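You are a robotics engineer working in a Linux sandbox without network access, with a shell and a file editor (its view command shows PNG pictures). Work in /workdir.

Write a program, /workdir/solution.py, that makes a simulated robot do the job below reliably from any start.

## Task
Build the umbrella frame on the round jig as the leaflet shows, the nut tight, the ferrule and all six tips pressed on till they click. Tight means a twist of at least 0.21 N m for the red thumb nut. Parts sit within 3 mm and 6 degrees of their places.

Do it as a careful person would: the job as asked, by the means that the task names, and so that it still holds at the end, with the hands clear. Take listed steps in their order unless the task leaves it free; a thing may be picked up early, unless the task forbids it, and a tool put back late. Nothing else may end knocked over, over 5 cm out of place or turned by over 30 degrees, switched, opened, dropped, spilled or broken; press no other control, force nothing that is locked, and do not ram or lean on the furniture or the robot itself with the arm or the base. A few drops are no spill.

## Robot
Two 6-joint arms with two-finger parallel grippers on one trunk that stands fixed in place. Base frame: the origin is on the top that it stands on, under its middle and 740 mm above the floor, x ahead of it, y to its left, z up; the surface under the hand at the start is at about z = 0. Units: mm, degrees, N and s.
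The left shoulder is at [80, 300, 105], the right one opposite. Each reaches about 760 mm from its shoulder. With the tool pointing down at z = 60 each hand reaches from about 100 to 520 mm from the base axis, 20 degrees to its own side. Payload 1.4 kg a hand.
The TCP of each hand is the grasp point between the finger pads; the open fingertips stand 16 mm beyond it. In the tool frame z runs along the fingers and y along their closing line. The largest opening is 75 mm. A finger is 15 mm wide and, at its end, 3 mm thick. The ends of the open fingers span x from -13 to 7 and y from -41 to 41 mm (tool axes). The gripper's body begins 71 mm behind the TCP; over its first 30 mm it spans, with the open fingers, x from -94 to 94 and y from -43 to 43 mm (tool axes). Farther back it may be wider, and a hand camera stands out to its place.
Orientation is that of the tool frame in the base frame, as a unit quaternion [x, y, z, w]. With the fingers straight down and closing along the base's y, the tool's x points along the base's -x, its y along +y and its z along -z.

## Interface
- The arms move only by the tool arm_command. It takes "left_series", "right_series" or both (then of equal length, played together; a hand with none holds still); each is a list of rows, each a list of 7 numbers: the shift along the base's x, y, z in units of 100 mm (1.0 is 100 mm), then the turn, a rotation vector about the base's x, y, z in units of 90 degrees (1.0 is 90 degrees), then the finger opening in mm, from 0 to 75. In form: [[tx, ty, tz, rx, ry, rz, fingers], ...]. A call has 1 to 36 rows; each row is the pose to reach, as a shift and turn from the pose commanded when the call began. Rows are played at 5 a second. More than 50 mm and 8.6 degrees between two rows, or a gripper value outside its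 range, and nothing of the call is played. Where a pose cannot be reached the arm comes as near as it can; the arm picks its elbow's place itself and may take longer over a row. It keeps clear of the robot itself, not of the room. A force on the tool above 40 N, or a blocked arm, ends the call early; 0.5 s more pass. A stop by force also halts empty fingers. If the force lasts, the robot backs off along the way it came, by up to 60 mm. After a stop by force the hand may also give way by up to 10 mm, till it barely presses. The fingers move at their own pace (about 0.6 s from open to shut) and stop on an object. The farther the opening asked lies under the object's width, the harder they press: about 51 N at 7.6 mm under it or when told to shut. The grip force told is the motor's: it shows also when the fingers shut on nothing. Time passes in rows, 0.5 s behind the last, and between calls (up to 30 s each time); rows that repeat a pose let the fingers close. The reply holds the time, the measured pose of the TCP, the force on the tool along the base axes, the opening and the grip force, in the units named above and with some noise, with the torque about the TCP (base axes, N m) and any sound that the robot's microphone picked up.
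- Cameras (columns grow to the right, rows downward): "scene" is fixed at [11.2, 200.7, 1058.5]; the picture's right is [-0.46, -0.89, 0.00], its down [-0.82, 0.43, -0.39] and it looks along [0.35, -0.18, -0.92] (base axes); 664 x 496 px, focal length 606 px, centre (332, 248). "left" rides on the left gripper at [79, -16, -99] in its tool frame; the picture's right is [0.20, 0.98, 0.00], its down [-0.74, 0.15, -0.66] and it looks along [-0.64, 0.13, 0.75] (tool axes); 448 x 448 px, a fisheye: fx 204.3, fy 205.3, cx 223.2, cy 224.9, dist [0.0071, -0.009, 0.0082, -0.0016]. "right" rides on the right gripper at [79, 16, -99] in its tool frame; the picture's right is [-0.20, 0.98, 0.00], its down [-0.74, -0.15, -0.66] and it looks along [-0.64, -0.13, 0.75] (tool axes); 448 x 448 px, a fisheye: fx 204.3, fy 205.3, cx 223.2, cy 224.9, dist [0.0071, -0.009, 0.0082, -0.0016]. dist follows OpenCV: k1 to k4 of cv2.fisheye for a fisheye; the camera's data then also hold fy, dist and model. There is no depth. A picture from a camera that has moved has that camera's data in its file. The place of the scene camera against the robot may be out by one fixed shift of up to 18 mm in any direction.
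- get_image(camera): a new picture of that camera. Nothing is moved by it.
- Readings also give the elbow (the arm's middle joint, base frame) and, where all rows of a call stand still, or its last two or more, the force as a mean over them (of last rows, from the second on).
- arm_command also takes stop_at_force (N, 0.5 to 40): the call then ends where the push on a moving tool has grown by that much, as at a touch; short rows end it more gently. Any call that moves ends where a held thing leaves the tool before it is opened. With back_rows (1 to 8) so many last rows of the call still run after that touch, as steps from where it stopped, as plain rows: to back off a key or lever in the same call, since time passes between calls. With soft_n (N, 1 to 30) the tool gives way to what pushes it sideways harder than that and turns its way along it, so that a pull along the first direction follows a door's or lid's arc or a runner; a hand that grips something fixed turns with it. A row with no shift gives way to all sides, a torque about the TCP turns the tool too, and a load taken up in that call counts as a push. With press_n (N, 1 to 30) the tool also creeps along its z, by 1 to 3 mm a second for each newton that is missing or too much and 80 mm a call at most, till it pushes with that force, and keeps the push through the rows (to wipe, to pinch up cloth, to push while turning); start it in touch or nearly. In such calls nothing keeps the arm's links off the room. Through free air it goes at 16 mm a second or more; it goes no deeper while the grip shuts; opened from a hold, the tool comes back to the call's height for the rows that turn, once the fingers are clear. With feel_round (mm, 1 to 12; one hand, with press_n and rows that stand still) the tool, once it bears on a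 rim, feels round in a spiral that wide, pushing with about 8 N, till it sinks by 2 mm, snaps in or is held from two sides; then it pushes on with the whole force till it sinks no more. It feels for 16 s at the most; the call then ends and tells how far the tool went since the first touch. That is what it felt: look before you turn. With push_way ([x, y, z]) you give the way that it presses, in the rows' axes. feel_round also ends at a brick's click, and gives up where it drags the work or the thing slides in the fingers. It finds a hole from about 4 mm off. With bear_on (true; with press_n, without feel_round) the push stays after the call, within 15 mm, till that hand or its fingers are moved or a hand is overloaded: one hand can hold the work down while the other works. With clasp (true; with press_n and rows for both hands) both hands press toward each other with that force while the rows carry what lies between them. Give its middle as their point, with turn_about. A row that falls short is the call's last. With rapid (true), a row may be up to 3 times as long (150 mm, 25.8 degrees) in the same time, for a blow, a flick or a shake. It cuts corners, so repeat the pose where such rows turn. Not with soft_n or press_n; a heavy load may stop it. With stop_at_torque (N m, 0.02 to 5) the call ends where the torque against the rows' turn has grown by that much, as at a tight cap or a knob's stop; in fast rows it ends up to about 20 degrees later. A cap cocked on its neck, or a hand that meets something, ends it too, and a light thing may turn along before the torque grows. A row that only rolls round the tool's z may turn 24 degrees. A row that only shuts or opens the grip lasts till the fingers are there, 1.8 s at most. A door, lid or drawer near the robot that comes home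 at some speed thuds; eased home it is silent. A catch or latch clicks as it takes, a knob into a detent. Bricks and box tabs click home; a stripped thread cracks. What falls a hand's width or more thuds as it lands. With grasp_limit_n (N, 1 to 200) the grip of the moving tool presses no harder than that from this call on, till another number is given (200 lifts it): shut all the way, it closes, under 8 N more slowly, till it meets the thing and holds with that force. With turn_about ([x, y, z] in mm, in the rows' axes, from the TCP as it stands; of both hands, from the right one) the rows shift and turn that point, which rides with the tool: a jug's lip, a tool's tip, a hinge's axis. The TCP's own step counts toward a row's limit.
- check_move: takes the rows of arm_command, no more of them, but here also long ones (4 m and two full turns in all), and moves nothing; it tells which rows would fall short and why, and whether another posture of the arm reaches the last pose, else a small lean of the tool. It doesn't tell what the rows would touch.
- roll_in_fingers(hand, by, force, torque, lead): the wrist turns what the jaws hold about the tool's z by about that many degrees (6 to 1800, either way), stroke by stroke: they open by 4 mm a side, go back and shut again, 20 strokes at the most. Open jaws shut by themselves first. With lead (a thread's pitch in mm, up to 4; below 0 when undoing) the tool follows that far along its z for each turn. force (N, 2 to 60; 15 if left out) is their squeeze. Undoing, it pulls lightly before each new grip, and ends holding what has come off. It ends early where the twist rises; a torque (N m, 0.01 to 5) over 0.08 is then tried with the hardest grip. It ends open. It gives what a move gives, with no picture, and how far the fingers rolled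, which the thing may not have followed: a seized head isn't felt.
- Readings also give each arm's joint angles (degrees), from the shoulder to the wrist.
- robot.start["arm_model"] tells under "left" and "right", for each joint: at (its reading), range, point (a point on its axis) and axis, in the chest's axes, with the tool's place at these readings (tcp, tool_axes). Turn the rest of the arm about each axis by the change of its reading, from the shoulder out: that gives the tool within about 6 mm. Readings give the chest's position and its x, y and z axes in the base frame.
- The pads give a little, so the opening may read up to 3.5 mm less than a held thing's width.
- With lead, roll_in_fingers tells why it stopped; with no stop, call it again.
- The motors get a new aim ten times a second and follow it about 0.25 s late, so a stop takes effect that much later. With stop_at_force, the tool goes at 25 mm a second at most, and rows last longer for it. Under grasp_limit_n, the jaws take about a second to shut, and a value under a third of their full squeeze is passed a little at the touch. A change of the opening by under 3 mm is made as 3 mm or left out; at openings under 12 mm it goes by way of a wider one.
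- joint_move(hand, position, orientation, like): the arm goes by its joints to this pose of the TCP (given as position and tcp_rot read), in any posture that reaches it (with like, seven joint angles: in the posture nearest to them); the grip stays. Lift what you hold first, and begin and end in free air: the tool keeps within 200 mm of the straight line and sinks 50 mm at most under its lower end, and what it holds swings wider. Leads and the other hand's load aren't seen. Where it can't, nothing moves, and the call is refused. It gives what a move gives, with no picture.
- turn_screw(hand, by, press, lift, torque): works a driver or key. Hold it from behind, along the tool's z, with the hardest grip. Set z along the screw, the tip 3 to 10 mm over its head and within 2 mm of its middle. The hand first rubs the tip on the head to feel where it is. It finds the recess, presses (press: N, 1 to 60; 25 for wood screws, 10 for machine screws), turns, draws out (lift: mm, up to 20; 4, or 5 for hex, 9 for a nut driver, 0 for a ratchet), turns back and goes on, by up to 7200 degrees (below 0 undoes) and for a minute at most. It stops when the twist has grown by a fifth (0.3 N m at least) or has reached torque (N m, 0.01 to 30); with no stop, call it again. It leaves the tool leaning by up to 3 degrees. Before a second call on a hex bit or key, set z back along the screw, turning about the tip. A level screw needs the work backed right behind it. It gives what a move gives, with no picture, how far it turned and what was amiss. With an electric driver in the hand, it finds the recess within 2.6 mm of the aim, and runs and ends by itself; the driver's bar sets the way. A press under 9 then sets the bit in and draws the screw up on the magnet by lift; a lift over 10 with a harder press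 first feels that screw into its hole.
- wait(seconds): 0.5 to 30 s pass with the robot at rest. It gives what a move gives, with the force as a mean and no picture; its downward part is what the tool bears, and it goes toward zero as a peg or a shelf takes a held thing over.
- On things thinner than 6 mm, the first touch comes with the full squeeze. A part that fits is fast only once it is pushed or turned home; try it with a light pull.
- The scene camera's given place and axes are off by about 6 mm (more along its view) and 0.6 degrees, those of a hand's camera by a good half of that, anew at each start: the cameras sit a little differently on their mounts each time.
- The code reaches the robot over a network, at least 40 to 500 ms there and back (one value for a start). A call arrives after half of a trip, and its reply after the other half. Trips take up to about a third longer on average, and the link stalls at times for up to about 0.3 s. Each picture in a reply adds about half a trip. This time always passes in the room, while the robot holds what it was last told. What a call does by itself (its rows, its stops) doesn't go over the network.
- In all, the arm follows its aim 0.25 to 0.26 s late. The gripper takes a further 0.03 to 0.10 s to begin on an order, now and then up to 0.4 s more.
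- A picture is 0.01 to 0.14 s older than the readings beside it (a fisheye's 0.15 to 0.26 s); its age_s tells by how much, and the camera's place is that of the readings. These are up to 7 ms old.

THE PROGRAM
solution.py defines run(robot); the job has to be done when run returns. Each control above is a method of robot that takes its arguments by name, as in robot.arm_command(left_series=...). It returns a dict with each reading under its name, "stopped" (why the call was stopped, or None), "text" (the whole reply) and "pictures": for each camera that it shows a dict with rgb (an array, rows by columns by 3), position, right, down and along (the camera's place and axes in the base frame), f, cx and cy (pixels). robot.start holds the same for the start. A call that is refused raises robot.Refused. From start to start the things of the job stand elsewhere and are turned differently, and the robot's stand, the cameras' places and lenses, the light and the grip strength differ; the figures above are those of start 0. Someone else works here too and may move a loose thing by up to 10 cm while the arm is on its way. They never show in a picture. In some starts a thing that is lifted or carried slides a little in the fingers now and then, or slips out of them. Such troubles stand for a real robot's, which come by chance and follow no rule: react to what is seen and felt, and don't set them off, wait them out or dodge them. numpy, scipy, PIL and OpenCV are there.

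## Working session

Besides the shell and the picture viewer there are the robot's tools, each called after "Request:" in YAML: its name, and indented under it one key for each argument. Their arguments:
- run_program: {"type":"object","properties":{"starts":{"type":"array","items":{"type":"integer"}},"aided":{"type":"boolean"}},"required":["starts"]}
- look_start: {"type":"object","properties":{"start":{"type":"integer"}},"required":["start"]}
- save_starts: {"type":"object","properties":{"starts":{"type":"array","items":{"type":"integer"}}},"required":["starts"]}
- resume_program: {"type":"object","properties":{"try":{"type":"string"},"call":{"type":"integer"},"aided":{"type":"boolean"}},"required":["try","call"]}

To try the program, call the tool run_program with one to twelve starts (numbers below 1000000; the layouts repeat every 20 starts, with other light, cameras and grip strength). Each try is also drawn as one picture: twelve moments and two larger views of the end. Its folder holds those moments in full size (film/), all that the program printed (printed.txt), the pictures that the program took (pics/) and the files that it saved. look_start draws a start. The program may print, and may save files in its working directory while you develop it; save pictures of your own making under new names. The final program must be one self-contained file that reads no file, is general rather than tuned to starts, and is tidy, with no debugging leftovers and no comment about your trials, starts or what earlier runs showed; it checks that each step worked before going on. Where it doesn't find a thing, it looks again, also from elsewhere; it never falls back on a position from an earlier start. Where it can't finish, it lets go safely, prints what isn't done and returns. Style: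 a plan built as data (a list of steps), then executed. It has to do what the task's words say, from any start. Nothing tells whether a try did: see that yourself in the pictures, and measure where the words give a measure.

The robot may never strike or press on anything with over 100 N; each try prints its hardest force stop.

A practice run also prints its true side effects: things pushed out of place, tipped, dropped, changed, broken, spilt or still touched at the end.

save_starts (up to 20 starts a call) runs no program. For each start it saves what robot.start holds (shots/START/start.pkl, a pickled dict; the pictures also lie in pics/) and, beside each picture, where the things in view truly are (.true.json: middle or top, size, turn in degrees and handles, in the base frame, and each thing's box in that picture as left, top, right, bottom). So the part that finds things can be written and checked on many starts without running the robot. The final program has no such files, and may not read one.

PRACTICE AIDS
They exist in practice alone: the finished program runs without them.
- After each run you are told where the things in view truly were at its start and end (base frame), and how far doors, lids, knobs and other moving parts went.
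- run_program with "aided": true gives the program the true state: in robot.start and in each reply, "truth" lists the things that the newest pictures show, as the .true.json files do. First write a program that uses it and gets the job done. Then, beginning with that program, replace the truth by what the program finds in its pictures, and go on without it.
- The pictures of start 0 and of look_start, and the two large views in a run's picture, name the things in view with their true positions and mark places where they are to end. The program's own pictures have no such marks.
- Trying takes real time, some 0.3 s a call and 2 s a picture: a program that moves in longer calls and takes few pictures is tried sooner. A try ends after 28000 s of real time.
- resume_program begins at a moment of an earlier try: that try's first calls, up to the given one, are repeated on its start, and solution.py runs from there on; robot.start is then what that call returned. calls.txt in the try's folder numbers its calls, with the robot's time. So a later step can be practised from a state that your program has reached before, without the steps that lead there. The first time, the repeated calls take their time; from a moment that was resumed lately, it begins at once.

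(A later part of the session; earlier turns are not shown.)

```bash
cd /workdir && ls && wc -l p*.py && cat p1_geo.py
```

```text
build.sh
c1.pkl
c1.py
c2.py
d1.py
dev.py
ex.py
f1.py
f2.py
g1.py
g2.py
g3.py
g4.py
k1.py
kin.py
m1.py
m2.py
montage.py
old
p1_geo.py
p2_fit.py
p3_models.py
p4_arm.py
p5_see.py
pics
runs
s1.py
shots
show.py
sim.py
solution.py
start0
t2.py
t3.py
t4.py
t5.py
tlog.py
v
  341 p1_geo.py
  119 p2_fit.py
  146 p3_models.py
  310 p4_arm.py
  305 p5_see.py
 1221 total
import copy
import functools
import itertools

import cv2
import numpy as np
from scipy.optimize import least_squares
from scipy.spatial import ConvexHull
from scipy.spatial.transform import Rotation

X, Y, Z = np.eye(3)


class Setback(Exception):
    """Something did not go as planned; the step may be tried again."""


# ---------------------------------------------------------------- poses (mm, degrees, 4 x 4 matrices)

def length(v):
    return np.linalg.norm(v, axis=-1)


def unit(v):
    v = np.asarray(v, float)
    return v / np.maximum(length(v), 1e-12)[..., None]


def wrap(angle, period=360.0):
    return (angle + period / 2) % period - period / 2


def heading(v):
    return np.degrees(np.arctan2(v[..., 1], v[..., 0]))


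def angle_between(a, b):
    return np.degrees(np.arccos(np.clip((unit(a) * unit(b)).sum(-1), -1, 1)))


def pose(position=(0, 0, 0), rotation=np.eye(3)):
    position = np.asarray(position, float)
    T = np.zeros(max(position.shape[:-1], rotation.shape[:-2]) + (4, 4))
    T[..., :3, :3], T[..., :3, 3], T[..., 3, 3] = rotation, position, 1
    return T


def shift(x=0.0, y=0.0, z=0.0):
    return pose(np.stack(np.broadcast_arrays(x, y, z), -1))


def spin(axis, degrees):
    """Turns about X, Y or Z."""
    k, a = int(axis.argmax()), np.radians(degrees)
    i, j = (k + 1) % 3, (k + 2) % 3
    T = np.zeros(np.shape(a) + (4, 4))
    T[..., k, k] = T[..., 3, 3] = 1
    T[..., i, i] = T[..., j, j] = np.cos(a)
    T[..., j, i], T[..., i, j] = np.sin(a), -np.sin(a)
    return T


def nudge(x):
    """The motion by three shifts and a rotation vector."""
    return pose(x[:3], cv2.Rodrigues(np.radians(np.asarray(x[3:], float)))[0])


def turn_vector(T):
    return Rotation.from_matrix(T[..., :3, :3]).as_rotvec(degrees=True)


def motion(T):
    """The six numbers that `nudge` makes T from."""
    return np.concatenate([T[..., :3, 3], turn_vector(T)], -1)


def inverse(T):
    R = np.swapaxes(T[..., :3, :3], -1, -2)
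    return pose(-(R @ T[..., :3, 3:])[..., 0], R)


def place(T, points):
    points = np.asarray(points, float)
    origin = T[:3, 3] if T.ndim == 2 else T[..., None, :3, 3]
    return points @ np.swapaxes(T[..., :3, :3], -1, -2) + origin


def blend(a, b, shares):
    """Poses on the straight way from a to b."""
    step = motion(inverse(a) @ b)
    return np.array([a @ nudge(step * share) for share in shares])


def combine(*factors):
    """All products of one pose from each list."""
    return functools.reduce(lambda a, b: (a.reshape(-1, 1, 4, 4) @ b.reshape(-1, 4, 4)).reshape(-1, 4, 4), factors)


class Frame:
    """A pose, in the base frame or in a parent frame."""

    def __init__(self, pose, parent=None):
        self.pose, self.parent = pose, parent

    def chain(self):
        return [self] + (self.parent.chain() if self.parent else [])

    def world(self, changes=()):
        T = self.pose @ changes[self] if self in changes else self.pose
        return self.parent.world(changes) @ T if self.parent else T

    def hang(self, parent):
        """Gives the frame another parent without moving it."""
        T = self.world()
        self.pose, self.parent = inverse(parent.world()) @ T if parent else T, parent


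# ---------------------------------------------------------------- pictures

def camera_pose(data):
    u, _, v = np.linalg.svd(np.array([data["right"], data["down"], data["along"]], float).T)
    return pose(data["position"], u @ v)


class Picture(Frame):
    """A picture with its lens; `hand` is the hand that carried the camera, as it stood then."""

    def __init__(self, data, pose, hand=None):
        super().__init__(pose, hand)
        self.rgb = np.asarray(data["rgb"])
        self.focal = np.array([data["f"], data.get("fy", data["f"])], float)
        self.centre = np.array([data["cx"], data["cy"]], float)
        self.dist = data.get("dist")

    def copy(self, pose, parent):
        twin = copy.copy(self)
        twin.pose, twin.parent = pose, parent
        return twin

    def _bend(self, angle):
        a, k = angle * angle, self.dist
        return 1 + a * (k[0] + a * (k[1] + a * (k[2] + a * k[3])))

    def pixels(self, points):
        """Pixels of points in the camera's frame."""
        if self.dist is None:
            return points[..., :2] / np.maximum(points[..., 2:], 1e-3) * self.focal + self.centre
        r = np.hypot(points[..., 0], points[..., 1]) + 1e-9
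        angle = np.minimum(np.arctan2(r, points[..., 2]), 1.5)
        return points[..., :2] * (angle * self._bend(angle) / r)[..., None] * self.focal + self.centre

    def project(self, points):
        return self.pixels(place(inverse(self.world()), points))

    def inside(self, pixels, border=3.0):
        rows, columns = self.rgb.shape[:2]
        if self.dist is not None:
            return length(pixels - [columns / 2, rows / 2]) < columns / 2 - 2 - border
        return (abs(pixels - [columns / 2, rows / 2]) < [columns / 2 - border, rows / 2 - border]).all(-1)

    def read(self, pixels, how=cv2.INTER_LINEAR):
        pixels = np.asarray(pixels, np.float32)
        return cv2.remap(self.rgb.astype(np.float32), pixels[..., 0], pixels[..., 1], how,
                         borderMode=cv2.BORDER_REPLICATE)


# ---------------------------------------------------------------- shapes

def polygon(sides, across, z):
    """Corners of a regular polygon, `across` wide over its flats, with a flat facing along x."""
    a = (np.arange(sides) + 0.5) * 2 * np.pi / sides
    r = across / 2 / np.cos(np.pi / sides)
    return np.c_[r * np.cos(a), r * np.sin(a), np.full(sides, float(z))]


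def corners(xs, ys, zs):
    return np.array(list(itertools.product(xs, ys, zs)), float)


def rectangle(x0, x1, half_width, z):
    return np.array([(x0, -half_width, z), (x1, -half_width, z), (x1, half_width, z), (x0, half_width, z)], float)


class Shape:
    """A rigid body: samples of its sharp edges, the round sides that make its outline,
    and the convex solids that hide and obstruct other things."""

    def __init__(self):
        self.edges = np.zeros((0, 4, 3))
        self.sides = []
        self.solids = []
        self.points = np.zeros((0, 3))

    def _add(self, point, tangent, normal_a, normal_b):
        rows = np.stack(np.broadcast_arrays(point, tangent, normal_a, normal_b), 1)
        self.edges = np.concatenate([self.edges, rows])
        return self

    def line(self, a, b, normal_a, normal_b, count):
        """A straight edge between two faces."""
        a, b = np.asarray(a, float), np.asarray(b, float)
        along = ((np.arange(count) + 1) / (count + 1))[:, None]
        return self._add(a + (b - a) * along, unit(b - a), unit(normal_a), unit(normal_b))

    def outline(self, points, up, counts, closed=True):
        """The edges of a flat face; the corners run anticlockwise about `up`, round a hole clockwise."""
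        ends = list(zip(points, np.roll(points, -1, 0)))[:None if closed else -1]
        for (a, b), count in zip(ends, np.resize(counts, len(ends))):
            self.line(a, b, up, np.cross(b - a, up), count)
        return self

    def solid(self, points):
        points = np.asarray(points, float)
        planes = ConvexHull(points).equations
        planes = planes[np.unique(planes.round(4), axis=0, return_index=True)[1]]
        middle = (points.max(0) + points.min(0)) / 2
        self.solids.append((planes, middle, length(points - middle).max()))
        self.points = np.concatenate([self.points, points])
        return self

    def rod(self, a, b, radius):
        across = np.linalg.svd(np.subtract([b], a))[2][1:]
        ring = polygon(8, 2 * radius, 0)[:, :2] @ across
        return self.solid(np.r_[ring + a, ring + b])

    def prism(self, base, height, counts, upright=2, ends=(-1, 1)):
        top = base + height * Z
        if 1 in ends:
            self.outline(top, Z, counts)
        if -1 in ends:
            self.outline(np.roll(base[::-1], 1, 0), -Z, np.resize(counts, len(base))[::-1])
        for before, here, after in zip(np.roll(base, 1, 0), base, np.roll(base, -1, 0)):
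            self.line(here, here + height * Z, np.cross(here - before, Z), np.cross(after - here, Z), upright)
        return self.solid(np.r_[base, top])

    def lathe(self, profile, spacing=3.0):
        """A round body. The (radius, z) corners run outward along the bottom, up and in again."""
        profile = np.asarray(profile, float)
        run = unit(np.roll(profile, -1, 0) - profile)
        normals = np.c_[run[:, 1], -run[:, 0]]
        for i, ((r0, z0), (r1, z1)) in enumerate(zip(profile, np.roll(profile, -1, 0))):
            before, after = normals[i - 1], normals[i]
            if r0 > 0 and run[i - 1] @ after > 0:
                count = 4 * max(3, int(1.57 * r0 / spacing + 0.37))
                out = polygon(count, 2 * np.cos(np.pi / count), 0)
                self._add(r0 * out + z0 * Z, np.cross(Z, out), before[0] * out + before[1] * Z,
                          after[0] * out + after[1] * Z)
            if z1 > z0:
                self.sides.append((np.eye(4), r0, z0, r1, z1, max(1, int((z1 - z0) / spacing + 0.37))))
                sides = 12 if r0 < 10 else 20 if r0 < 40 else 48
                across = 2 * np.cos(np.pi / sides)
                self.solid(np.r_[polygon(sides, r0 * across, z0), polygon(sides, r1 * across, z1)])
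        return self

    def tube(self, radius, z0, z1, bore=0.0, spacing=3.0):
        return self.lathe([(bore, z0), (radius, z0), (radius, z1), (bore, z1)], spacing)

    def join(self, other, T=np.eye(4)):
        R = T[:3, :3]
        edges = other.edges @ R.T
        edges[:, 0] += T[:3, 3]
        self.edges = np.concatenate([self.edges, edges])
        self.points = np.concatenate([self.points, place(T, other.points)])
        self.sides += [(T @ frame, *rest) for frame, *rest in other.sides]
        for planes, middle, radius in other.solids:
            normals = planes[:, :3] @ R.T
            self.solids.append((np.c_[normals, planes[:, 3] - normals @ T[:3, 3]], place(T, middle), radius))
        return self

    def bounds(self):
        return self.points.min(0), self.points.max(0)

    def samples(self, eye):
        """Edge points, their tangents, their outward normals (zero off the outline) and whether
        they show to an eye that is given in the shape's frame."""
        point, tangent, a, b = self.edges.transpose(1, 0, 2)
        view = unit(eye - point)
        fa, fb = (a * view).sum(1), (b * view).sum(1)
        on_outline = np.minimum(fa, fb) < 0.02
        shows = (np.maximum(fa, fb) > 0.1) & (on_outline | ((a * b).sum(1) < 0.6))
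        out = [(point, tangent, (a + b) * on_outline[:, None], shows)]
        for frame, r0, z0, r1, z1, count in self.sides:
            e = (eye - frame[:3, 3]) @ frame[:3, :3]
            slope = (r1 - r0) / (z1 - z0)
            cosine = (r0 + slope * (e[2] - z0)) / (np.hypot(e[0], e[1]) + 1e-9)
            s = np.tile((np.arange(count) + 0.5) / count, 2)[:, None]
            a = np.arctan2(e[1], e[0]) + np.repeat([-1, 1], count) * np.arccos(min(max(cosine, -1), 1))
            radial = np.stack([np.cos(a), np.sin(a), 0 * a], 1) @ frame[:3, :3].T
            points = frame[:3, 3] + radial * (r0 + (r1 - r0) * s) + (z0 + (z1 - z0) * s) * frame[:3, 2]
            out.append((points, radial * slope + frame[:3, 2], radial, np.full(2 * count, abs(cosine) < 0.9)))
        return [np.concatenate(column) for column in zip(*out)]

    def hides(self, eye, points, grow=-0.25):
        """Which points lie behind one of the solids, all in the shape's frame."""
        hidden = np.zeros(len(points), bool)
        reach = length(points - eye)
        rays = (points - eye) / reach[:, None]
        for planes, middle, radius in self.solids:
            along = rays @ (middle - eye)
            near = np.flatnonzero((((middle - eye) ** 2).sum() - along ** 2 < (radius + 2 * abs(grow)) ** 2)
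                                  & (along - radius < reach) & ~hidden)
            if len(near):
                start = planes[:, :3] @ eye + planes[:, 3] - grow
                rate = rays[near] @ planes[:, :3].T
                crossing = -start / np.where(abs(rate) < 1e-9, 1e-9, rate)
                enter = np.where(rate < 0, crossing, 0).max(1)
                leave = np.where(rate >= 0, crossing, np.inf).min(1)
                hidden[near] = enter < np.minimum(leave, reach[near] - 0.3)
        return hidden

    def distance(self, points, radii, limit):
        """How far balls in the shape's frame are from its solids, up to `limit`."""
        gaps = np.full(len(points), float(limit))
        low, high = self.bounds
        index = np.flatnonzero(np.maximum(low - points, points - high).max(1) < radii + limit)
        points, radii = points[index], radii[index]
        for planes, middle, radius in self.solids if len(index) else ():
            near = ((points - middle) ** 2).sum(1) < (radii + radius + limit) ** 2
            gap = (points[near] @ planes[:, :3].T + planes[:, 3]).max(1) - radii[near]
            gaps[index[near]] = np.minimum(gaps[index[near]], gap)
        return gaps


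class Body(Frame):
    """A shape at a pose."""

    def __init__(self, shape, pose, parent=None):
        super().__init__(pose, parent)
        self.shape = shape

    def middle(self):
        return place(self.world(), np.mean(self.shape.bounds, 0))

    @property
    def radius(self):
        return length(np.subtract(*self.shape.bounds)) / 2

    def hides(self, eye, points, grow=1.0):
        back = inverse(self.world())
        return self.shape.hides(place(back, eye), place(back, points), grow)
```

```bash
cd /workdir && cat p2_fit.py p3_models.py
```

```text
from p1_geo import *


# ---------------------------------------------------------------- fitting shapes to pictures

class Sight:
    """The edges of one body in one picture; `blockers` are the bodies that may hide it."""

    STEP = 0.5

    def __init__(self, picture, body, blockers=(), weight=1.0):
        self.picture, self.body, self.weight = picture, body, weight
        eye = picture.world()[:3, 3]
        line = body.middle() - eye
        self.blockers = []
        for blocker in blockers:
            off = blocker.middle() - eye
            share = np.clip(off @ line / (line @ line), 0, 1)
            if blocker is not body and length(off - share * line) < blocker.radius + body.radius + 5:
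                self.blockers.append(blocker)
        self.frames = set(picture.chain()) ^ set(body.chain())

    def locate(self, changes):
        return inverse(self.picture.world(changes)) @ self.body.world(changes)

    def select(self, changes):
        """Picks the edge samples that should show, with their pixels and the directions across them."""
        T, picture, shape = self.locate(changes), self.picture, self.body.shape
        eye = inverse(T)[:3, 3]
        points, tangents, outward, shows = shape.samples(eye)
        index = np.flatnonzero(shows & picture.inside(picture.pixels(place(T, points))))
        index = index[~shape.hides(eye, points[index])]
        for blocker in self.blockers:
            to_blocker = inverse(blocker.world(changes)) @ self.body.world(changes)
            index = index[~blocker.shape.hides(place(to_blocker, eye), place(to_blocker, points[index]), 0.6)]
        self.index, self.points = index, points[index]
        self.pixels = picture.pixels(place(T, self.points))
        run = picture.pixels(place(T, self.points + 0.1 * tangents[index])) - self.pixels
        away = picture.pixels(place(T, self.points + 0.1 * outward[index])) - self.pixels
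        self.normals = unit(run[:, ::-1] * [1, -1])
        self.normals[(away * self.normals).sum(1) < 0] *= -1
        self.on_outline = outward[index].any(1)
        return len(index)

    def search(self, changes, reach):
        """Finds the three likeliest edges across each sample, within `reach` pixels."""
        if not self.select(changes):
            self.found = self.strength = np.zeros((0, 3))
            return
        steps = np.arange(-reach - 1.5, reach + 1.6, self.STEP)
        line = self.pixels[:, None] + steps[:, None] * self.normals[:, None]
        beside = self.normals[:, None, ::-1] * [1, -1]
        strips = self.picture.read(np.concatenate([line - beside, line, line + beside]), cv2.INTER_CUBIC)
        profile = strips.reshape(3, *line.shape[:2], 3).mean(0)
        slope = (profile[:, 4:] + profile[:, 3:-1] - profile[:, 1:-3] - profile[:, :-4]) / 3
        level = profile[:, 2:-2].mean(2)
        slope = np.sqrt((slope ** 2).sum(2) + 3 * ((slope - slope.mean(2, keepdims=True)) ** 2).sum(2))
        before, here, after = slope[:, :-2], slope[:, 1:-1], slope[:, 2:]
        strength = np.where((here >= before) & (here > after), here / (level[:, 1:-1] + 40), 0)
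        offset = steps[3:-3] + self.STEP * 0.5 * (before - after) / np.minimum(before - 2 * here + after, -1e-6)
        best = np.argsort(-strength, 1)[:, :3]
        self.found = np.take_along_axis(offset, best, 1)
        strength = np.take_along_axis(strength, best, 1)
        self.strength = np.clip((strength - 0.035) / 0.1, 0, 1) * np.sqrt(strength / (strength[:, :1] + 1e-9))

    def offsets(self, changes):
        moved = self.picture.pixels(place(self.locate(changes), self.points)) - self.pixels
        return (moved * self.normals).sum(1)

    def misses(self, offsets, scale):
        """Distance of each sample from its likeliest edge, and the trust in that edge."""
        miss = offsets[:, None] - self.found
        trust = self.strength / (1 + (miss / scale) ** 2) ** 2
        best = trust.argmax(1)[:, None]
        self.miss = np.take_along_axis(miss, best, 1)[:, 0]
        self.trust = np.take_along_axis(trust, best, 1)[:, 0]
        return self.miss, self.trust * self.weight

    @property
    def match(self):
        """The share of the expected edges that were found in place; the outline counts most."""
        weights = np.where(self.on_outline, 1.0, 0.3)
        return float(weights[self.trust > 0.12].sum() / max(weights.sum(), 8))


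def fit(sights, free, reaches=(6, 3, 2), noise=1.0):
    """Moves the frames in `free`, each known within six spreads or a covariance, till the sights'
    edges lie on those of the pictures. Returns the frames' new covariances."""
    frames = list(free)
    blocks = [slice(6 * i, 6 * i + 6) for i in range(len(frames))]
    prior = np.zeros((6 * len(frames),) * 2)
    for frame, block in zip(frames, blocks):
        spread = np.asarray(free[frame], float)
        prior[block, block] = np.linalg.inv(spread) if spread.ndim == 2 else np.diag(np.maximum(spread, 1e-3) ** -2)
    x = np.zeros(len(prior))
    changes = {frame: np.eye(4) for frame in frames}
    for reach in reaches:
        slopes, x0 = [], x
        for sight in sights:
            sight.search(changes, reach)
            slopes.append(np.zeros((len(sight.points), len(x))))
            for frame, block in zip(frames, blocks):
                for k in range(6) if frame in sight.frames else ():
                    changed = {**changes, frame: nudge(x[block] + 0.01 * np.eye(6)[k])}
                    slopes[-1][:, block.start + k] = sight.offsets(changed) / 0.01
        for scale in np.geomspace(reach * 0.7, max(reach * 0.25, 0.7), 5):
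            hessian, gradient = prior, prior @ x
            for sight, slope in zip(sights, slopes):
                miss, trust = sight.misses(slope @ (x - x0), scale)
                weighted = slope.T * trust / max(noise, scale) ** 2
                hessian, gradient = hessian + weighted @ slope, gradient + weighted @ miss
            x = x - np.linalg.solve(hessian, gradient)
        changes = {frame: nudge(x[block]) for frame, block in zip(frames, blocks)}
    for sight in sights:
        sight.misses(sight.offsets(changes), 0.8)
    for frame in frames:
        frame.pose = frame.pose @ changes[frame]
    covariance = np.linalg.inv(hessian)
    return {frame: covariance[block, block] for frame, block in zip(frames, blocks)}
from p2_fit import *


# ---------------------------------------------------------------- the things of the job

def jig_shape():
    post = Shape().lathe([(0, 9.3), (4.85, 9.3), (4.85, 99.5), (0, 99.5)], spacing=6)
    post.edges = post.edges[:0]
    face = np.array([(-13, 99.5), (13, 99.5), (13, 112.6), (10.9, 112.6), (7.7, 105), (-7.7, 105), (-10.9, 112.6),
                     (-13, 112.6)])
    for s in (1, -1):
        post.outline(np.c_[np.full(8, 4.9 * s), face * [s, 1]], s * X, [5, 2, 0, 2, 5, 2, 0, 2])
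        post.line((-4.9, 13 * s, 112.6), (4.9, 13 * s, 112.6), Z, s * Y, 3)
        post.line((-4.9, 13 * s, 99.5), (4.9, 13 * s, 99.5), -Z, s * Y, 3)
        post.solid([(x, y * s, z) for x in (-4.9, 4.9) for y, z in [(13, 105), *face[2:5]]])
    post.solid(corners((-4.9, 4.9), (-13, 13), (99.5, 105)))
    jig = Shape().tube(117.8, 0, 9.3, spacing=4.5).tube(23.6, 9.3, 13.2, spacing=4)
    jig.prism(polygon(6, 34.1, 13.2), 27, 6, 6, ends=(1,)).outline(polygon(6, 12, 40.2)[::-1], Z, 2)
    for k in range(6):
        jig.join(post, spin(Z, 60 * k) @ shift(100))
    return jig


def leaflet_shape():
    lean = shift(z=4) @ spin(Y, 30)
    face = place(lean, [(0, 211, 340), (0, 211, 0), (0, -211, 0), (0, -211, 340)])
    sheet = Shape().outline(face, lean[:3, :3] @ -X, (20, 40, 20), closed=False)
    return sheet.solid(np.r_[face, corners((0, 175), (-211, 211), (0,))])


def rib_rack_shape():
    rack = Shape().prism(rectangle(-115, 115, 60, 0), 6, (30, 15), 1)
    for y in (-42, 42):
        rack.prism(rectangle(-115, 115, 4, 6) + y * Y, 10, (20, 1), 1, ends=(1,))
    return rack


def tip_rack_shape():
    return Shape().prism(rectangle(-30, 229, 30, 0), 10, (35, 10), 1).tube(14, 10, 28)


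def shaft_shape():
    shaft = Shape().prism(polygon(6, 12, 0), 25, 2, 8, ends=(-1,)).tube(11, 25, 31, spacing=2)
    shaft.prism(polygon(6, 12, 31), 68, 2, 16, ends=(1,))
    return shaft.lathe([(0, 99), (3.85, 99), (3.85, 140), (3, 141), (0, 141)], 2)


def crown_shape():
    side = [(26, -15), (26, -3.4), (21, -3.4), (21, -6.4), (15.2, -6.4), (15.2, 6.4), (21, 6.4), (21, 3.4), (26, 3.4)]
    top = place(spin(Z, np.arange(0, 360, 60)), np.c_[side, np.full(9, 16)]).reshape(-1, 3)
    crown = Shape().outline(top, Z, (4, 2, 1, 2, 4, 2, 1, 2, 4)).outline(polygon(6, 12.1, 16)[::-1], Z, 2)
    return crown.prism(polygon(6, 52, 0), 16, 8, 4, ends=(-1,))


def rib_shape():
    side = np.array([(0, -6, -4), (4.8, -6, -4), (4.8, -3, -4), (120, -3, -4)])
    rib = Shape().prism(np.r_[side, side[::-1] * [1, -1, 1]], 8, (2, 1, 24, 2, 24, 1, 2, 5), 3)
    rib.solids = []
    rib.solid(corners((0, 4.8), (-6, 6), (-4, 4))).solid(corners((4.8, 120), (-3, 3), (-4, 4)))
    return rib.join(Shape().lathe([(0, 120), (2, 120), (2, 132), (1.3, 133), (0, 133)], 1.5), spin(Y, 90))


class Kind:
    """A sort of part. `fold` is its symmetry about z (0 if round), `rest` its pose on a level top."""

    def __init__(self, name, shape, colour, fold, rest=np.eye(4), bore=0.0):
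        self.name, self.shape, self.colour, self.fold, self.rest, self.bore = name, shape, colour, fold, rest, bore
        self.turns = spin(Z, np.arange(0, 360, 360 / (fold or 24)))
        points = np.r_[shape.points, shape.edges[:, 0]]
        points = points[np.unique((points / 7).round(), axis=0, return_index=True)[1]]
        self.balls = np.c_[points, np.ones(len(points))]


def ring(name, colour, radius, height, bore):
    return Kind(name, Shape().tube(radius, 0, height, bore, 2), colour, 0, bore=bore)


SHAFT = Kind("shaft", shaft_shape(), "steel", 6)
RUNNER = Kind("runner", Shape().lathe([(7.2, 0), (17, 0), (17, 5), (12.4, 5), (12.4, 24), (19, 24), (19, 32), (7.2, 32)], 2),
              "black", 0)
SPACER = ring("spacer", "cream", 10.5, 20, 7.2)
CROWN = Kind("crown", crown_shape(), "white", 6)
RIB = Kind("rib", rib_shape(), "black", 1, shift(-66.5, 0, 4))
COVER = ring("cover", "black", 25, 8, 4.4)
WASHER = ring("washer", "blue", 16, 8, 4.4)
NUT = ring("nut", "red", 13.7, 13, 4.2)
FERRULE = Kind("ferrule", Shape().lathe([(4.4, 0), (7.9, 0), (7.5, 11), (6.55, 23), (4, 27.6), (0, 27.6)], 1.5), "black", 0,
               shift(z=7.4) @ spin(Y, 92.5) @ shift(z=-13))
TIP = Kind("tip", Shape().lathe([(2.5, 0), (6, 0), (6, 20.5), (5.3, 23), (3.6, 25.1), (1, 26), (0, 26)], 1.5), "yellow", 0,
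           shift(z=6) @ spin(Y, 90) @ shift(z=-13))
RIB_RACK = Kind("rib rack", rib_rack_shape(), "wood", 2)
TIP_RACK = Kind("tip rack", tip_rack_shape(), "wood", 1, shift(-99.5))


class Part(Body):
    def __init__(self, kind, pose, parent=None):
        super().__init__(kind.shape, pose, parent)
        self.kind = kind


# ---------------------------------------------------------------- the hand, in the tool frame

FINGER_THICKNESS = np.array([(16, 2.6), (15, 2.8), (8, 4.15), (0, 5.5), (-8, 7.2), (-20, 10.8), (-35, 17.5),
                             (-50, 23.8), (-71, 24)])
FINGER_BACK = np.array([(16, -6, 0), (14, -7, 0.1), (7, -13.6, 0.2), (0, -19.5, 0.2), (-8, -27, 0.8),
                        (-18, -35.8, 1.4), (-30, -46.5, 2.1), (-55, -88, 3), (-71, -92, 3)])


def finger_edges(opening, s):
    """A finger's outer front, back and inner front edges."""
    return (np.array([(6, s * (opening / 2 + y), z) for z, y in FINGER_THICKNESS]),
            np.array([(x, s * (opening / 2 + y), z) for z, x, y in FINGER_BACK]),
            np.array([(6, s * opening / 2, z) for z, _ in FINGER_THICKNESS]))


@functools.lru_cache(None)
def hand_shape(opening):
    hand = Shape().solid(corners((-94, 7), (-50, 50), (-85, -69)))
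    for s, part in itertools.product((1, -1), (slice(0, 4), slice(3, 6), slice(5, 7), slice(6, 9))):
        hand.solid(np.concatenate([edge[part] for edge in finger_edges(opening, s)]))
    return hand


def finger_outlines(opening):
    outlines = Shape()
    for s in (1, -1):
        front, back, inner = finger_edges(opening, s)
        for a, b in zip(front[1:7], front[2:8]):
            outlines.line(a, b, X, s * Y, 5)
        for a, b in zip(back[1:6], back[2:7]):
            outlines.line(a, b, -s * Y, -X, 4)
        outlines.line(inner[0], front[0], X, Z, 2)
    return outlines


@functools.lru_cache(None)
def hand_balls(side, opening):
    """Balls (x, y, z, radius) that fill the hand."""
    balls = [(-44, 0, z, 33) for z in (-105, -135, -165)]
    balls += [(x, y, -78, 14) for x in np.linspace(-86, -1, 5) for y in np.linspace(-42, 42, 5)]
    balls += [(79, 16 * side, -104, 23), (50, 11 * side, -116, 13), (25, 6 * side, -122, 13), (0, 0, -128, 13)]
    for z, count in (14.6, 4), (10.5, 4), (5.5, 4), (0, 4), (-7, 4), (-15, 4), (-24, 4), (-35, 4), (-48, 4), (-62, 5):
        r = np.interp(-z, -FINGER_THICKNESS[:, 0], FINGER_THICKNESS[:, 1]) / 2
        back = np.interp(-z, -FINGER_BACK[:, 0], FINGER_BACK[:, 1])
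        balls += [(x, s * (opening / 2 + r), z, r) for x in np.linspace(back + r, 6 - r, count) for s in (1, -1)]
    return np.array(balls, float)
```

```bash
cd /workdir && cat p4_arm.py
```

```text
from p3_models import *


# ---------------------------------------------------------------- the arms' geometry

JOINT_RANGES = np.array([[-148, 173], [-88, 118], [20, 175], [-88, 88], [2, 178], [-118, 118]], float)
UPPER_ARM, FOREARM = 264.0, np.hypot(245, 60)
TOOL_IN_WRIST = shift(-44, 0, -166.3) @ spin(Y, 180)


def links(side, q):
    """The frames of the six joints and of the tool; side is 1 for the right arm, -1 for the left."""
    q = np.moveaxis(q, -1, 0)
    steps = [shift(60, -300 * side, 105) @ spin(Z, side * q[0]), shift(20) @ spin(Y, q[1]),
             shift(z=UPPER_ARM) @ spin(Y, q[2] - 90), shift(245, 0, 60) @ spin(Y, q[3] - 90),
             shift(z=-74) @ spin(X, side * (90 - q[4])), spin(Z, -side * q[5]), TOOL_IN_WRIST]
    return list(itertools.accumulate(steps, np.matmul))


def forward(side, q):
    return links(side, q)[-1]


def backward(side, T):
    """Joint angles for tool poses; NaN out of reach."""
    wrist = T @ inverse(TOOL_IN_WRIST)
    d = wrist[..., :3, 3] - [60, -300 * side, 105]
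    azimuth = heading(d)
    M = spin(Z, -azimuth) @ wrist
    lean = np.degrees(np.arcsin(np.clip(-M[..., 1, 2], -1, 1)))
    pitch = np.arctan2(M[..., 0, 2], M[..., 2, 2])
    roll = heading((spin(X, -lean) @ spin(Y, -np.degrees(pitch)) @ M)[..., 0])
    out, up = length(d[..., :2]) - 20 + 74 * np.sin(pitch), d[..., 2] + 74 * np.cos(pitch)
    span = np.hypot(out, up)
    with np.errstate(invalid="ignore"):
        upper = np.arctan2(out, up) - np.arccos((UPPER_ARM ** 2 + span ** 2 - FOREARM ** 2) / (2 * UPPER_ARM * span))
    fore = np.arctan2(60, 245) - np.arctan2(up - UPPER_ARM * np.cos(upper), out - UPPER_ARM * np.sin(upper))
    return np.stack([side * azimuth, np.degrees(upper), wrap(np.degrees(fore - upper) + 90),
                     wrap(np.degrees(pitch - fore) + 90), 90 - side * lean, -side * roll], -1)


def slack(q):
    """Degrees to the nearest joint's end."""
    return np.nan_to_num(np.minimum(q - JOINT_RANGES[:, 0], JOINT_RANGES[:, 1] - q).min(-1), nan=-99)


def error_terms(side, q):
    """What the true joint angles differ from their readings by: offsets, sag and play under the hand's weight."""
    frames = links(side, q)
    weight = frames[-1] @ [-40, 0, -95, 1]
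    lever = np.stack([(np.cross((weight - frame[..., 3])[..., :3], -Z) * (frame[..., :3, :3] @ axis)).sum(-1)
                      for frame, axis in zip(frames, (Z, Y, Y, Y, -side * X, -side * Z))], -1)[..., None]
    one = np.broadcast_to(np.eye(6), q.shape + (6,))
    return np.concatenate([one, (one * lever / 200)[..., 1:5], (one * np.tanh(lever / 5))[..., 3:]], -1)


ERROR_GUESS = np.array([0, 0, 0, 0, 0, 0, 0.2, 0.3, 0.4, 0.4, 0.2, 0.2, 0.2])
ERROR_SPREAD = np.array([1, 1, 1.5, 2.5, 2.5, 2.5, 0.3, 0.3, 0.4, 0.4, 0.15, 0.15, 0.15])
TRUNK_GUESS, TRUNK_SPREAD = np.array([0, -0.9]), np.array([0.4, 0.7])


def trunk_pose(tilts):
    """The trunk's lean about the chest."""
    return shift(z=105) @ spin(X, tilts[0]) @ spin(Y, tilts[1]) @ shift(z=-105)


LIMBS = {1: Shape().rod((0, 0, 0), (0, 0, 300), 46), 2: Shape().rod((-30, 0, 50), (280, 0, 50), 42),
         6: Shape().rod((-44, 0, -85), (-44, 0, -200), 36)}


def pose_spread(mm, degrees):
    return np.repeat([mm, degrees], 3).astype(float)


# ---------------------------------------------------------------- one arm

class Arm:
    """One arm. Poses and joint angles are the true ones, as far as the calibration tells them."""

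    def __init__(self, cell, name):
        self.cell, self.name, self.side = cell, name, 1 if name == "right" else -1
        self.errors = ERROR_GUESS.copy()
        self.mount = self.seen_mount = inverse(self.read_pose()) @ camera_pose(cell.readings["pictures"][name])
        self.opening, self.load = 75.0, None
        self.hand = None
        self.restart()
        self.sense()

    def links(self, q):
        return [self.cell.trunk @ T for T in links(self.side, q)]

    def forward(self, q):
        return self.cell.trunk @ forward(self.side, q)

    def backward(self, T):
        return backward(self.side, inverse(self.cell.trunk) @ T)

    def reading(self, key):
        return self.cell.readings[f"{self.name}_{key}"]

    def read_pose(self):
        return pose(self.reading("position"), Rotation.from_quat(self.reading("tcp_rot")).as_matrix())

    def read_joints(self):
        q = backward(self.side, self.read_pose())
        return q if slack(q) > 0 else np.delete(self.reading("joint angles"), 2)

    def true_joints(self, q):
        return q + error_terms(self.side, q) @ self.errors

    def joints(self):
        return self.true_joints(self.read_joints())

    @property
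    def width(self):
        return float(np.clip(self.reading("grip_width"), 0, 75))

    @property
    def shoulder(self):
        return np.array([60, -300 * self.side, 105.0])

    def restart(self):
        """Takes the pose that the arm has as the one that it aims at."""
        self.commanded, self.goal, self.bias = self.read_pose(), self.joints(), np.zeros(6)

    def sense(self):
        """Renews the hand's frame from the readings."""
        self.hand = Body(hand_shape(round(self.width)), self.forward(self.joints()))
        if self.load:
            self.load.parent = self.hand

    def aim(self):
        return self.forward(self.goal)

    def play(self, path, **options):
        """Plays joint rows. Returns why the arm did not go all the way, or None."""
        for first in range(0, len(path), 36):
            q = path[first:first + 36]
            poses = forward(self.side, q - error_terms(self.side, q) @ self.errors + self.bias)
            rows = np.c_[(poses - self.commanded)[:, :3, 3] / 100, turn_vector(poses @ inverse(self.commanded)) / 90,
                         np.full(len(q), self.opening)]
            reply = self.cell.call("arm_command", **{f"{self.name}_series": rows.tolist()}, **options)
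            self.commanded, self.goal = poses[-1], q[-1]
            self.sense()
            short = next((str(v) for k, v in reply.items() if k.startswith(self.name) and "out of reach" in k), None)
            if reply["stopped"] or short or "press_n" in options:
                self.restart()
            if reply["stopped"] or short:
                return reply["stopped"] or short
        return None

    def rows_through(self, stations, mm=35.0, degrees=7.5):
        """Rows along straight lines in joint space from the present goal, each row short enough."""
        rows, q = [], self.goal
        for station in stations:
            fine = q + (station - q) * np.linspace(0, 1, 41)[:, None]
            T = self.forward(fine)
            steps = motion(inverse(T[:-1]) @ T[1:])
            cost = np.r_[0, np.cumsum(np.maximum.reduce([length(steps[:, :3]) / mm, length(steps[:, 3:]) / degrees,
                                                         abs(np.diff(fine, axis=0)).max(1) / 10]) + 1e-9)]
            shares = np.interp(np.linspace(0, cost[-1], int(cost[-1]) + 2)[1:], cost, np.linspace(0, 1, 41))
            rows.append(q + (station - q) * shares[:, None])
            q = station
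        return np.concatenate(rows)

    def rows_along(self, poses, mm=15.0, degrees=7.5):
        """Rows along straight lines of the tool from the present goal."""
        rows, T = [], self.aim()
        for target in poses:
            step = motion(inverse(T) @ target)
            count = int(max(length(step[:3]) / mm, length(step[3:]) / degrees)) + 1
            rows.append(self.backward(blend(T, target, np.arange(1, count + 1) / count)))
            T = target
        rows = np.concatenate(rows)
        if slack(rows).min() < -3:
            raise Setback(f"the {self.name} arm cannot reach along its way")
        return rows

    def move(self, rows):
        """A move through free air."""
        trouble = self.play(np.r_[rows, rows[-1:]])
        if trouble:
            raise Setback(f"the {self.name} arm was stopped: {trouble}")

    def glide(self, *poses, mm=15.0):
        self.move(self.rows_along(poses, mm))

    def travel(self, q):
        """Goes to these joint angles by a clear way."""
        self.bias = np.zeros(6)
        self.move(self.rows_through(self.cell.route(self, q)))

    def grip(self, opening, **options):
        self.opening = float(np.clip(opening, 0, 75))
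        self.play(np.repeat([self.goal], 3, 0), **options)

    def picture(self):
        data = self.cell.call("get_image", camera=self.name)["pictures"][self.name]
        self.sense()
        picture = Picture(data, self.mount, self.hand)
        picture.arm, picture.joints, picture.tints = self, self.read_joints(), None
        other = self.cell.other(self)
        picture.robot = [self.hand, other.hand, self.cell.stand, *self.limbs(), *other.limbs()]
        return picture

    def limbs(self):
        frames = self.links(self.joints())
        return [Body(shape, frames[k]) for k, shape in LIMBS.items()]

    def balls(self, frames, opening, load):
        """Centres and radii of balls that fill the hand, what it holds and the arm."""
        hand = hand_balls(self.side, round(opening))
        hand = hand if load is None else np.r_[hand, load]
        parts = [(frames[6], hand), (frames[4], np.array([(0, 0, 0, 36), (40, 0, 0, 36), (0, 0, 74, 40.0)])),
                 (frames[2], np.array([(x, 0, 50, 42.0) for x in range(0, 240, 45)])),
                 (frames[1], np.array([(0, 0, z, 46.0) for z in range(60, 300, 50)]))]
        return (np.concatenate([place(T, balls[:, :3]) for T, balls in parts], 1),
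                np.concatenate([balls[:, 3] for _, balls in parts]), len(hand))


# ---------------------------------------------------------------- the robot among its things

class Cell:
    """The robot and what is known of the things around it."""

    ROOMY = 20.0

    def __init__(self, robot):
        self.robot, self.readings = robot, robot.start
        self.sounds, self.trunk = [], trunk_pose(TRUNK_GUESS)
        self.left, self.right = self.arms = Arm(self, "left"), Arm(self, "right")
        stand = Shape().tube(56, 0, 60).tube(50, 60, 115).rod((0, 0, 110), (-250, 0, 700), 30)
        for arm in self.arms:
            stand.join(Shape().solid(corners((-55, 55), (-115, 115), (0, 7))).tube(50, 0, 140), pose(arm.shoulder * [1, 1, 0]))
        self.stand = Body(stand, np.eye(4))
        self.bodies, self.pictures = [self.stand], []

    def call(self, control, **arguments):
        try:
            reply = getattr(self.robot, control)(**arguments)
        except self.robot.Refused as refusal:
            raise Setback(f"{control} was refused: {refusal}") from refusal
        if "left_position" in reply:
            self.readings = reply
        self.sounds += [str(value) for key, value in reply.items() if "sound" in key]
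        return reply

    def other(self, arm):
        return self.left if arm is self.right else self.right

    def clearance(self, arm, q, opening, load=None, ignore=(), table=0.0):
        """For each row of joint angles, the least gap between the arm and anything else.
        `load` are balls in the tool frame; the table's top is taken to lie at the height `table`."""
        frames = arm.links(q)
        centres, radii, in_hand = arm.balls(frames, opening, load)
        gaps = centres[..., 2] - radii - table
        points, sizes = centres.reshape(-1, 3), np.tile(radii, len(q))
        low, high = points.min(0) - 70, points.max(0) + 70
        for body in self.bodies:
            if body.parent is None and body not in ignore:
                box = place(body.pose, corners(*zip(*body.shape.bounds)))
                if (box.max(0) > low).all() and (box.min(0) < high).all():
                    near = np.flatnonzero(points[:, 2] - sizes < box[:, 2].max() + self.ROOMY)
                    gap = body.shape.distance(place(inverse(body.pose), points[near]), sizes[near], self.ROOMY)
                    if body is self.stand:
                        gap[near % len(radii) >= len(radii) - 5] = self.ROOMY
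                    gaps.flat[near] = np.minimum(gaps.flat[near], gap)
        big = np.flatnonzero(radii > 11.9)
        other = self.other(arm)
        others, other_radii, _ = other.balls(other.links(other.goal[None]), other.opening, None)
        others, other_radii = others[0, other_radii > 20], other_radii[other_radii > 20]
        to_other = length(centres[:, big, None] - others) - radii[big, None] - other_radii - 60
        hand = big[big < in_hand]
        to_self = length(centres[:, hand, None] - centres[:, None, -11:-1]) - radii[hand, None] - radii[-11:-1]
        to_self[:, :3, 3:6] = self.ROOMY
        return np.minimum.reduce([gaps.min(1), to_other.min((1, 2)), to_self.min((1, 2))]).clip(max=self.ROOMY)

    def route(self, arm, goal):
        """Joint stations of a clear way to the goal."""
        start = arm.goal
        load = place_balls(arm.load.pose, arm.load.kind.balls) if arm.load else None
        ends = self.clearance(arm, np.array([start, goal]), arm.opening, load)
        lifts = [np.array([0, -a, -b, c, 0, 0.0]) for a, b, c in
                 [(0, 0, 0), (10, 0, 0), (20, 0, 0), (35, 0, 0), (10, 20, 0), (25, -15, 0), (50, -10, 0)]]
        ways = [[start + a, goal + b, goal] for a in lifts for b in lifts]
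        ways.sort(key=lambda way: length(np.diff([start, *way], axis=0)).sum())
        random = np.random.default_rng(0)
        for _ in range(150):
            a, b, c = random.choice(lifts[:5], 3)
            via = start + (goal - start) * random.uniform(size=6) + 1.5 * c + random.normal(size=6) * 15
            ways.append([start + a, via, goal + b, goal])
        best = (-np.inf, None)
        for way in ways:
            way = [q for before, q in zip([start, *way], way) if abs(q - before).max() > 1e-6] or [goal]
            if slack(np.array(way)).min() < min(2, slack(goal)):
                continue
            q = arm.rows_through(way, 12, 4)
            gone = np.cumsum(length(np.diff(arm.forward(np.r_[[start], q])[:, :3, 3], axis=0)))
            need = np.minimum(np.minimum(ends[0] + 0.15 * gone, ends[1] + 0.15 * (gone[-1] - gone)) - 1.5, 17)
            spare = (self.clearance(arm, q, arm.opening, load) - need).min()
            if spare >= 0:
                return way
            best = max(best, (spare, way), key=lambda entry: entry[0])
        if best[0] < -6:
            raise Setback(f"no clear way for the {arm.name} arm")
        return best[1]


def place_balls(T, balls):
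    return np.c_[place(T, balls[:, :3]), balls[:, 3]]
```

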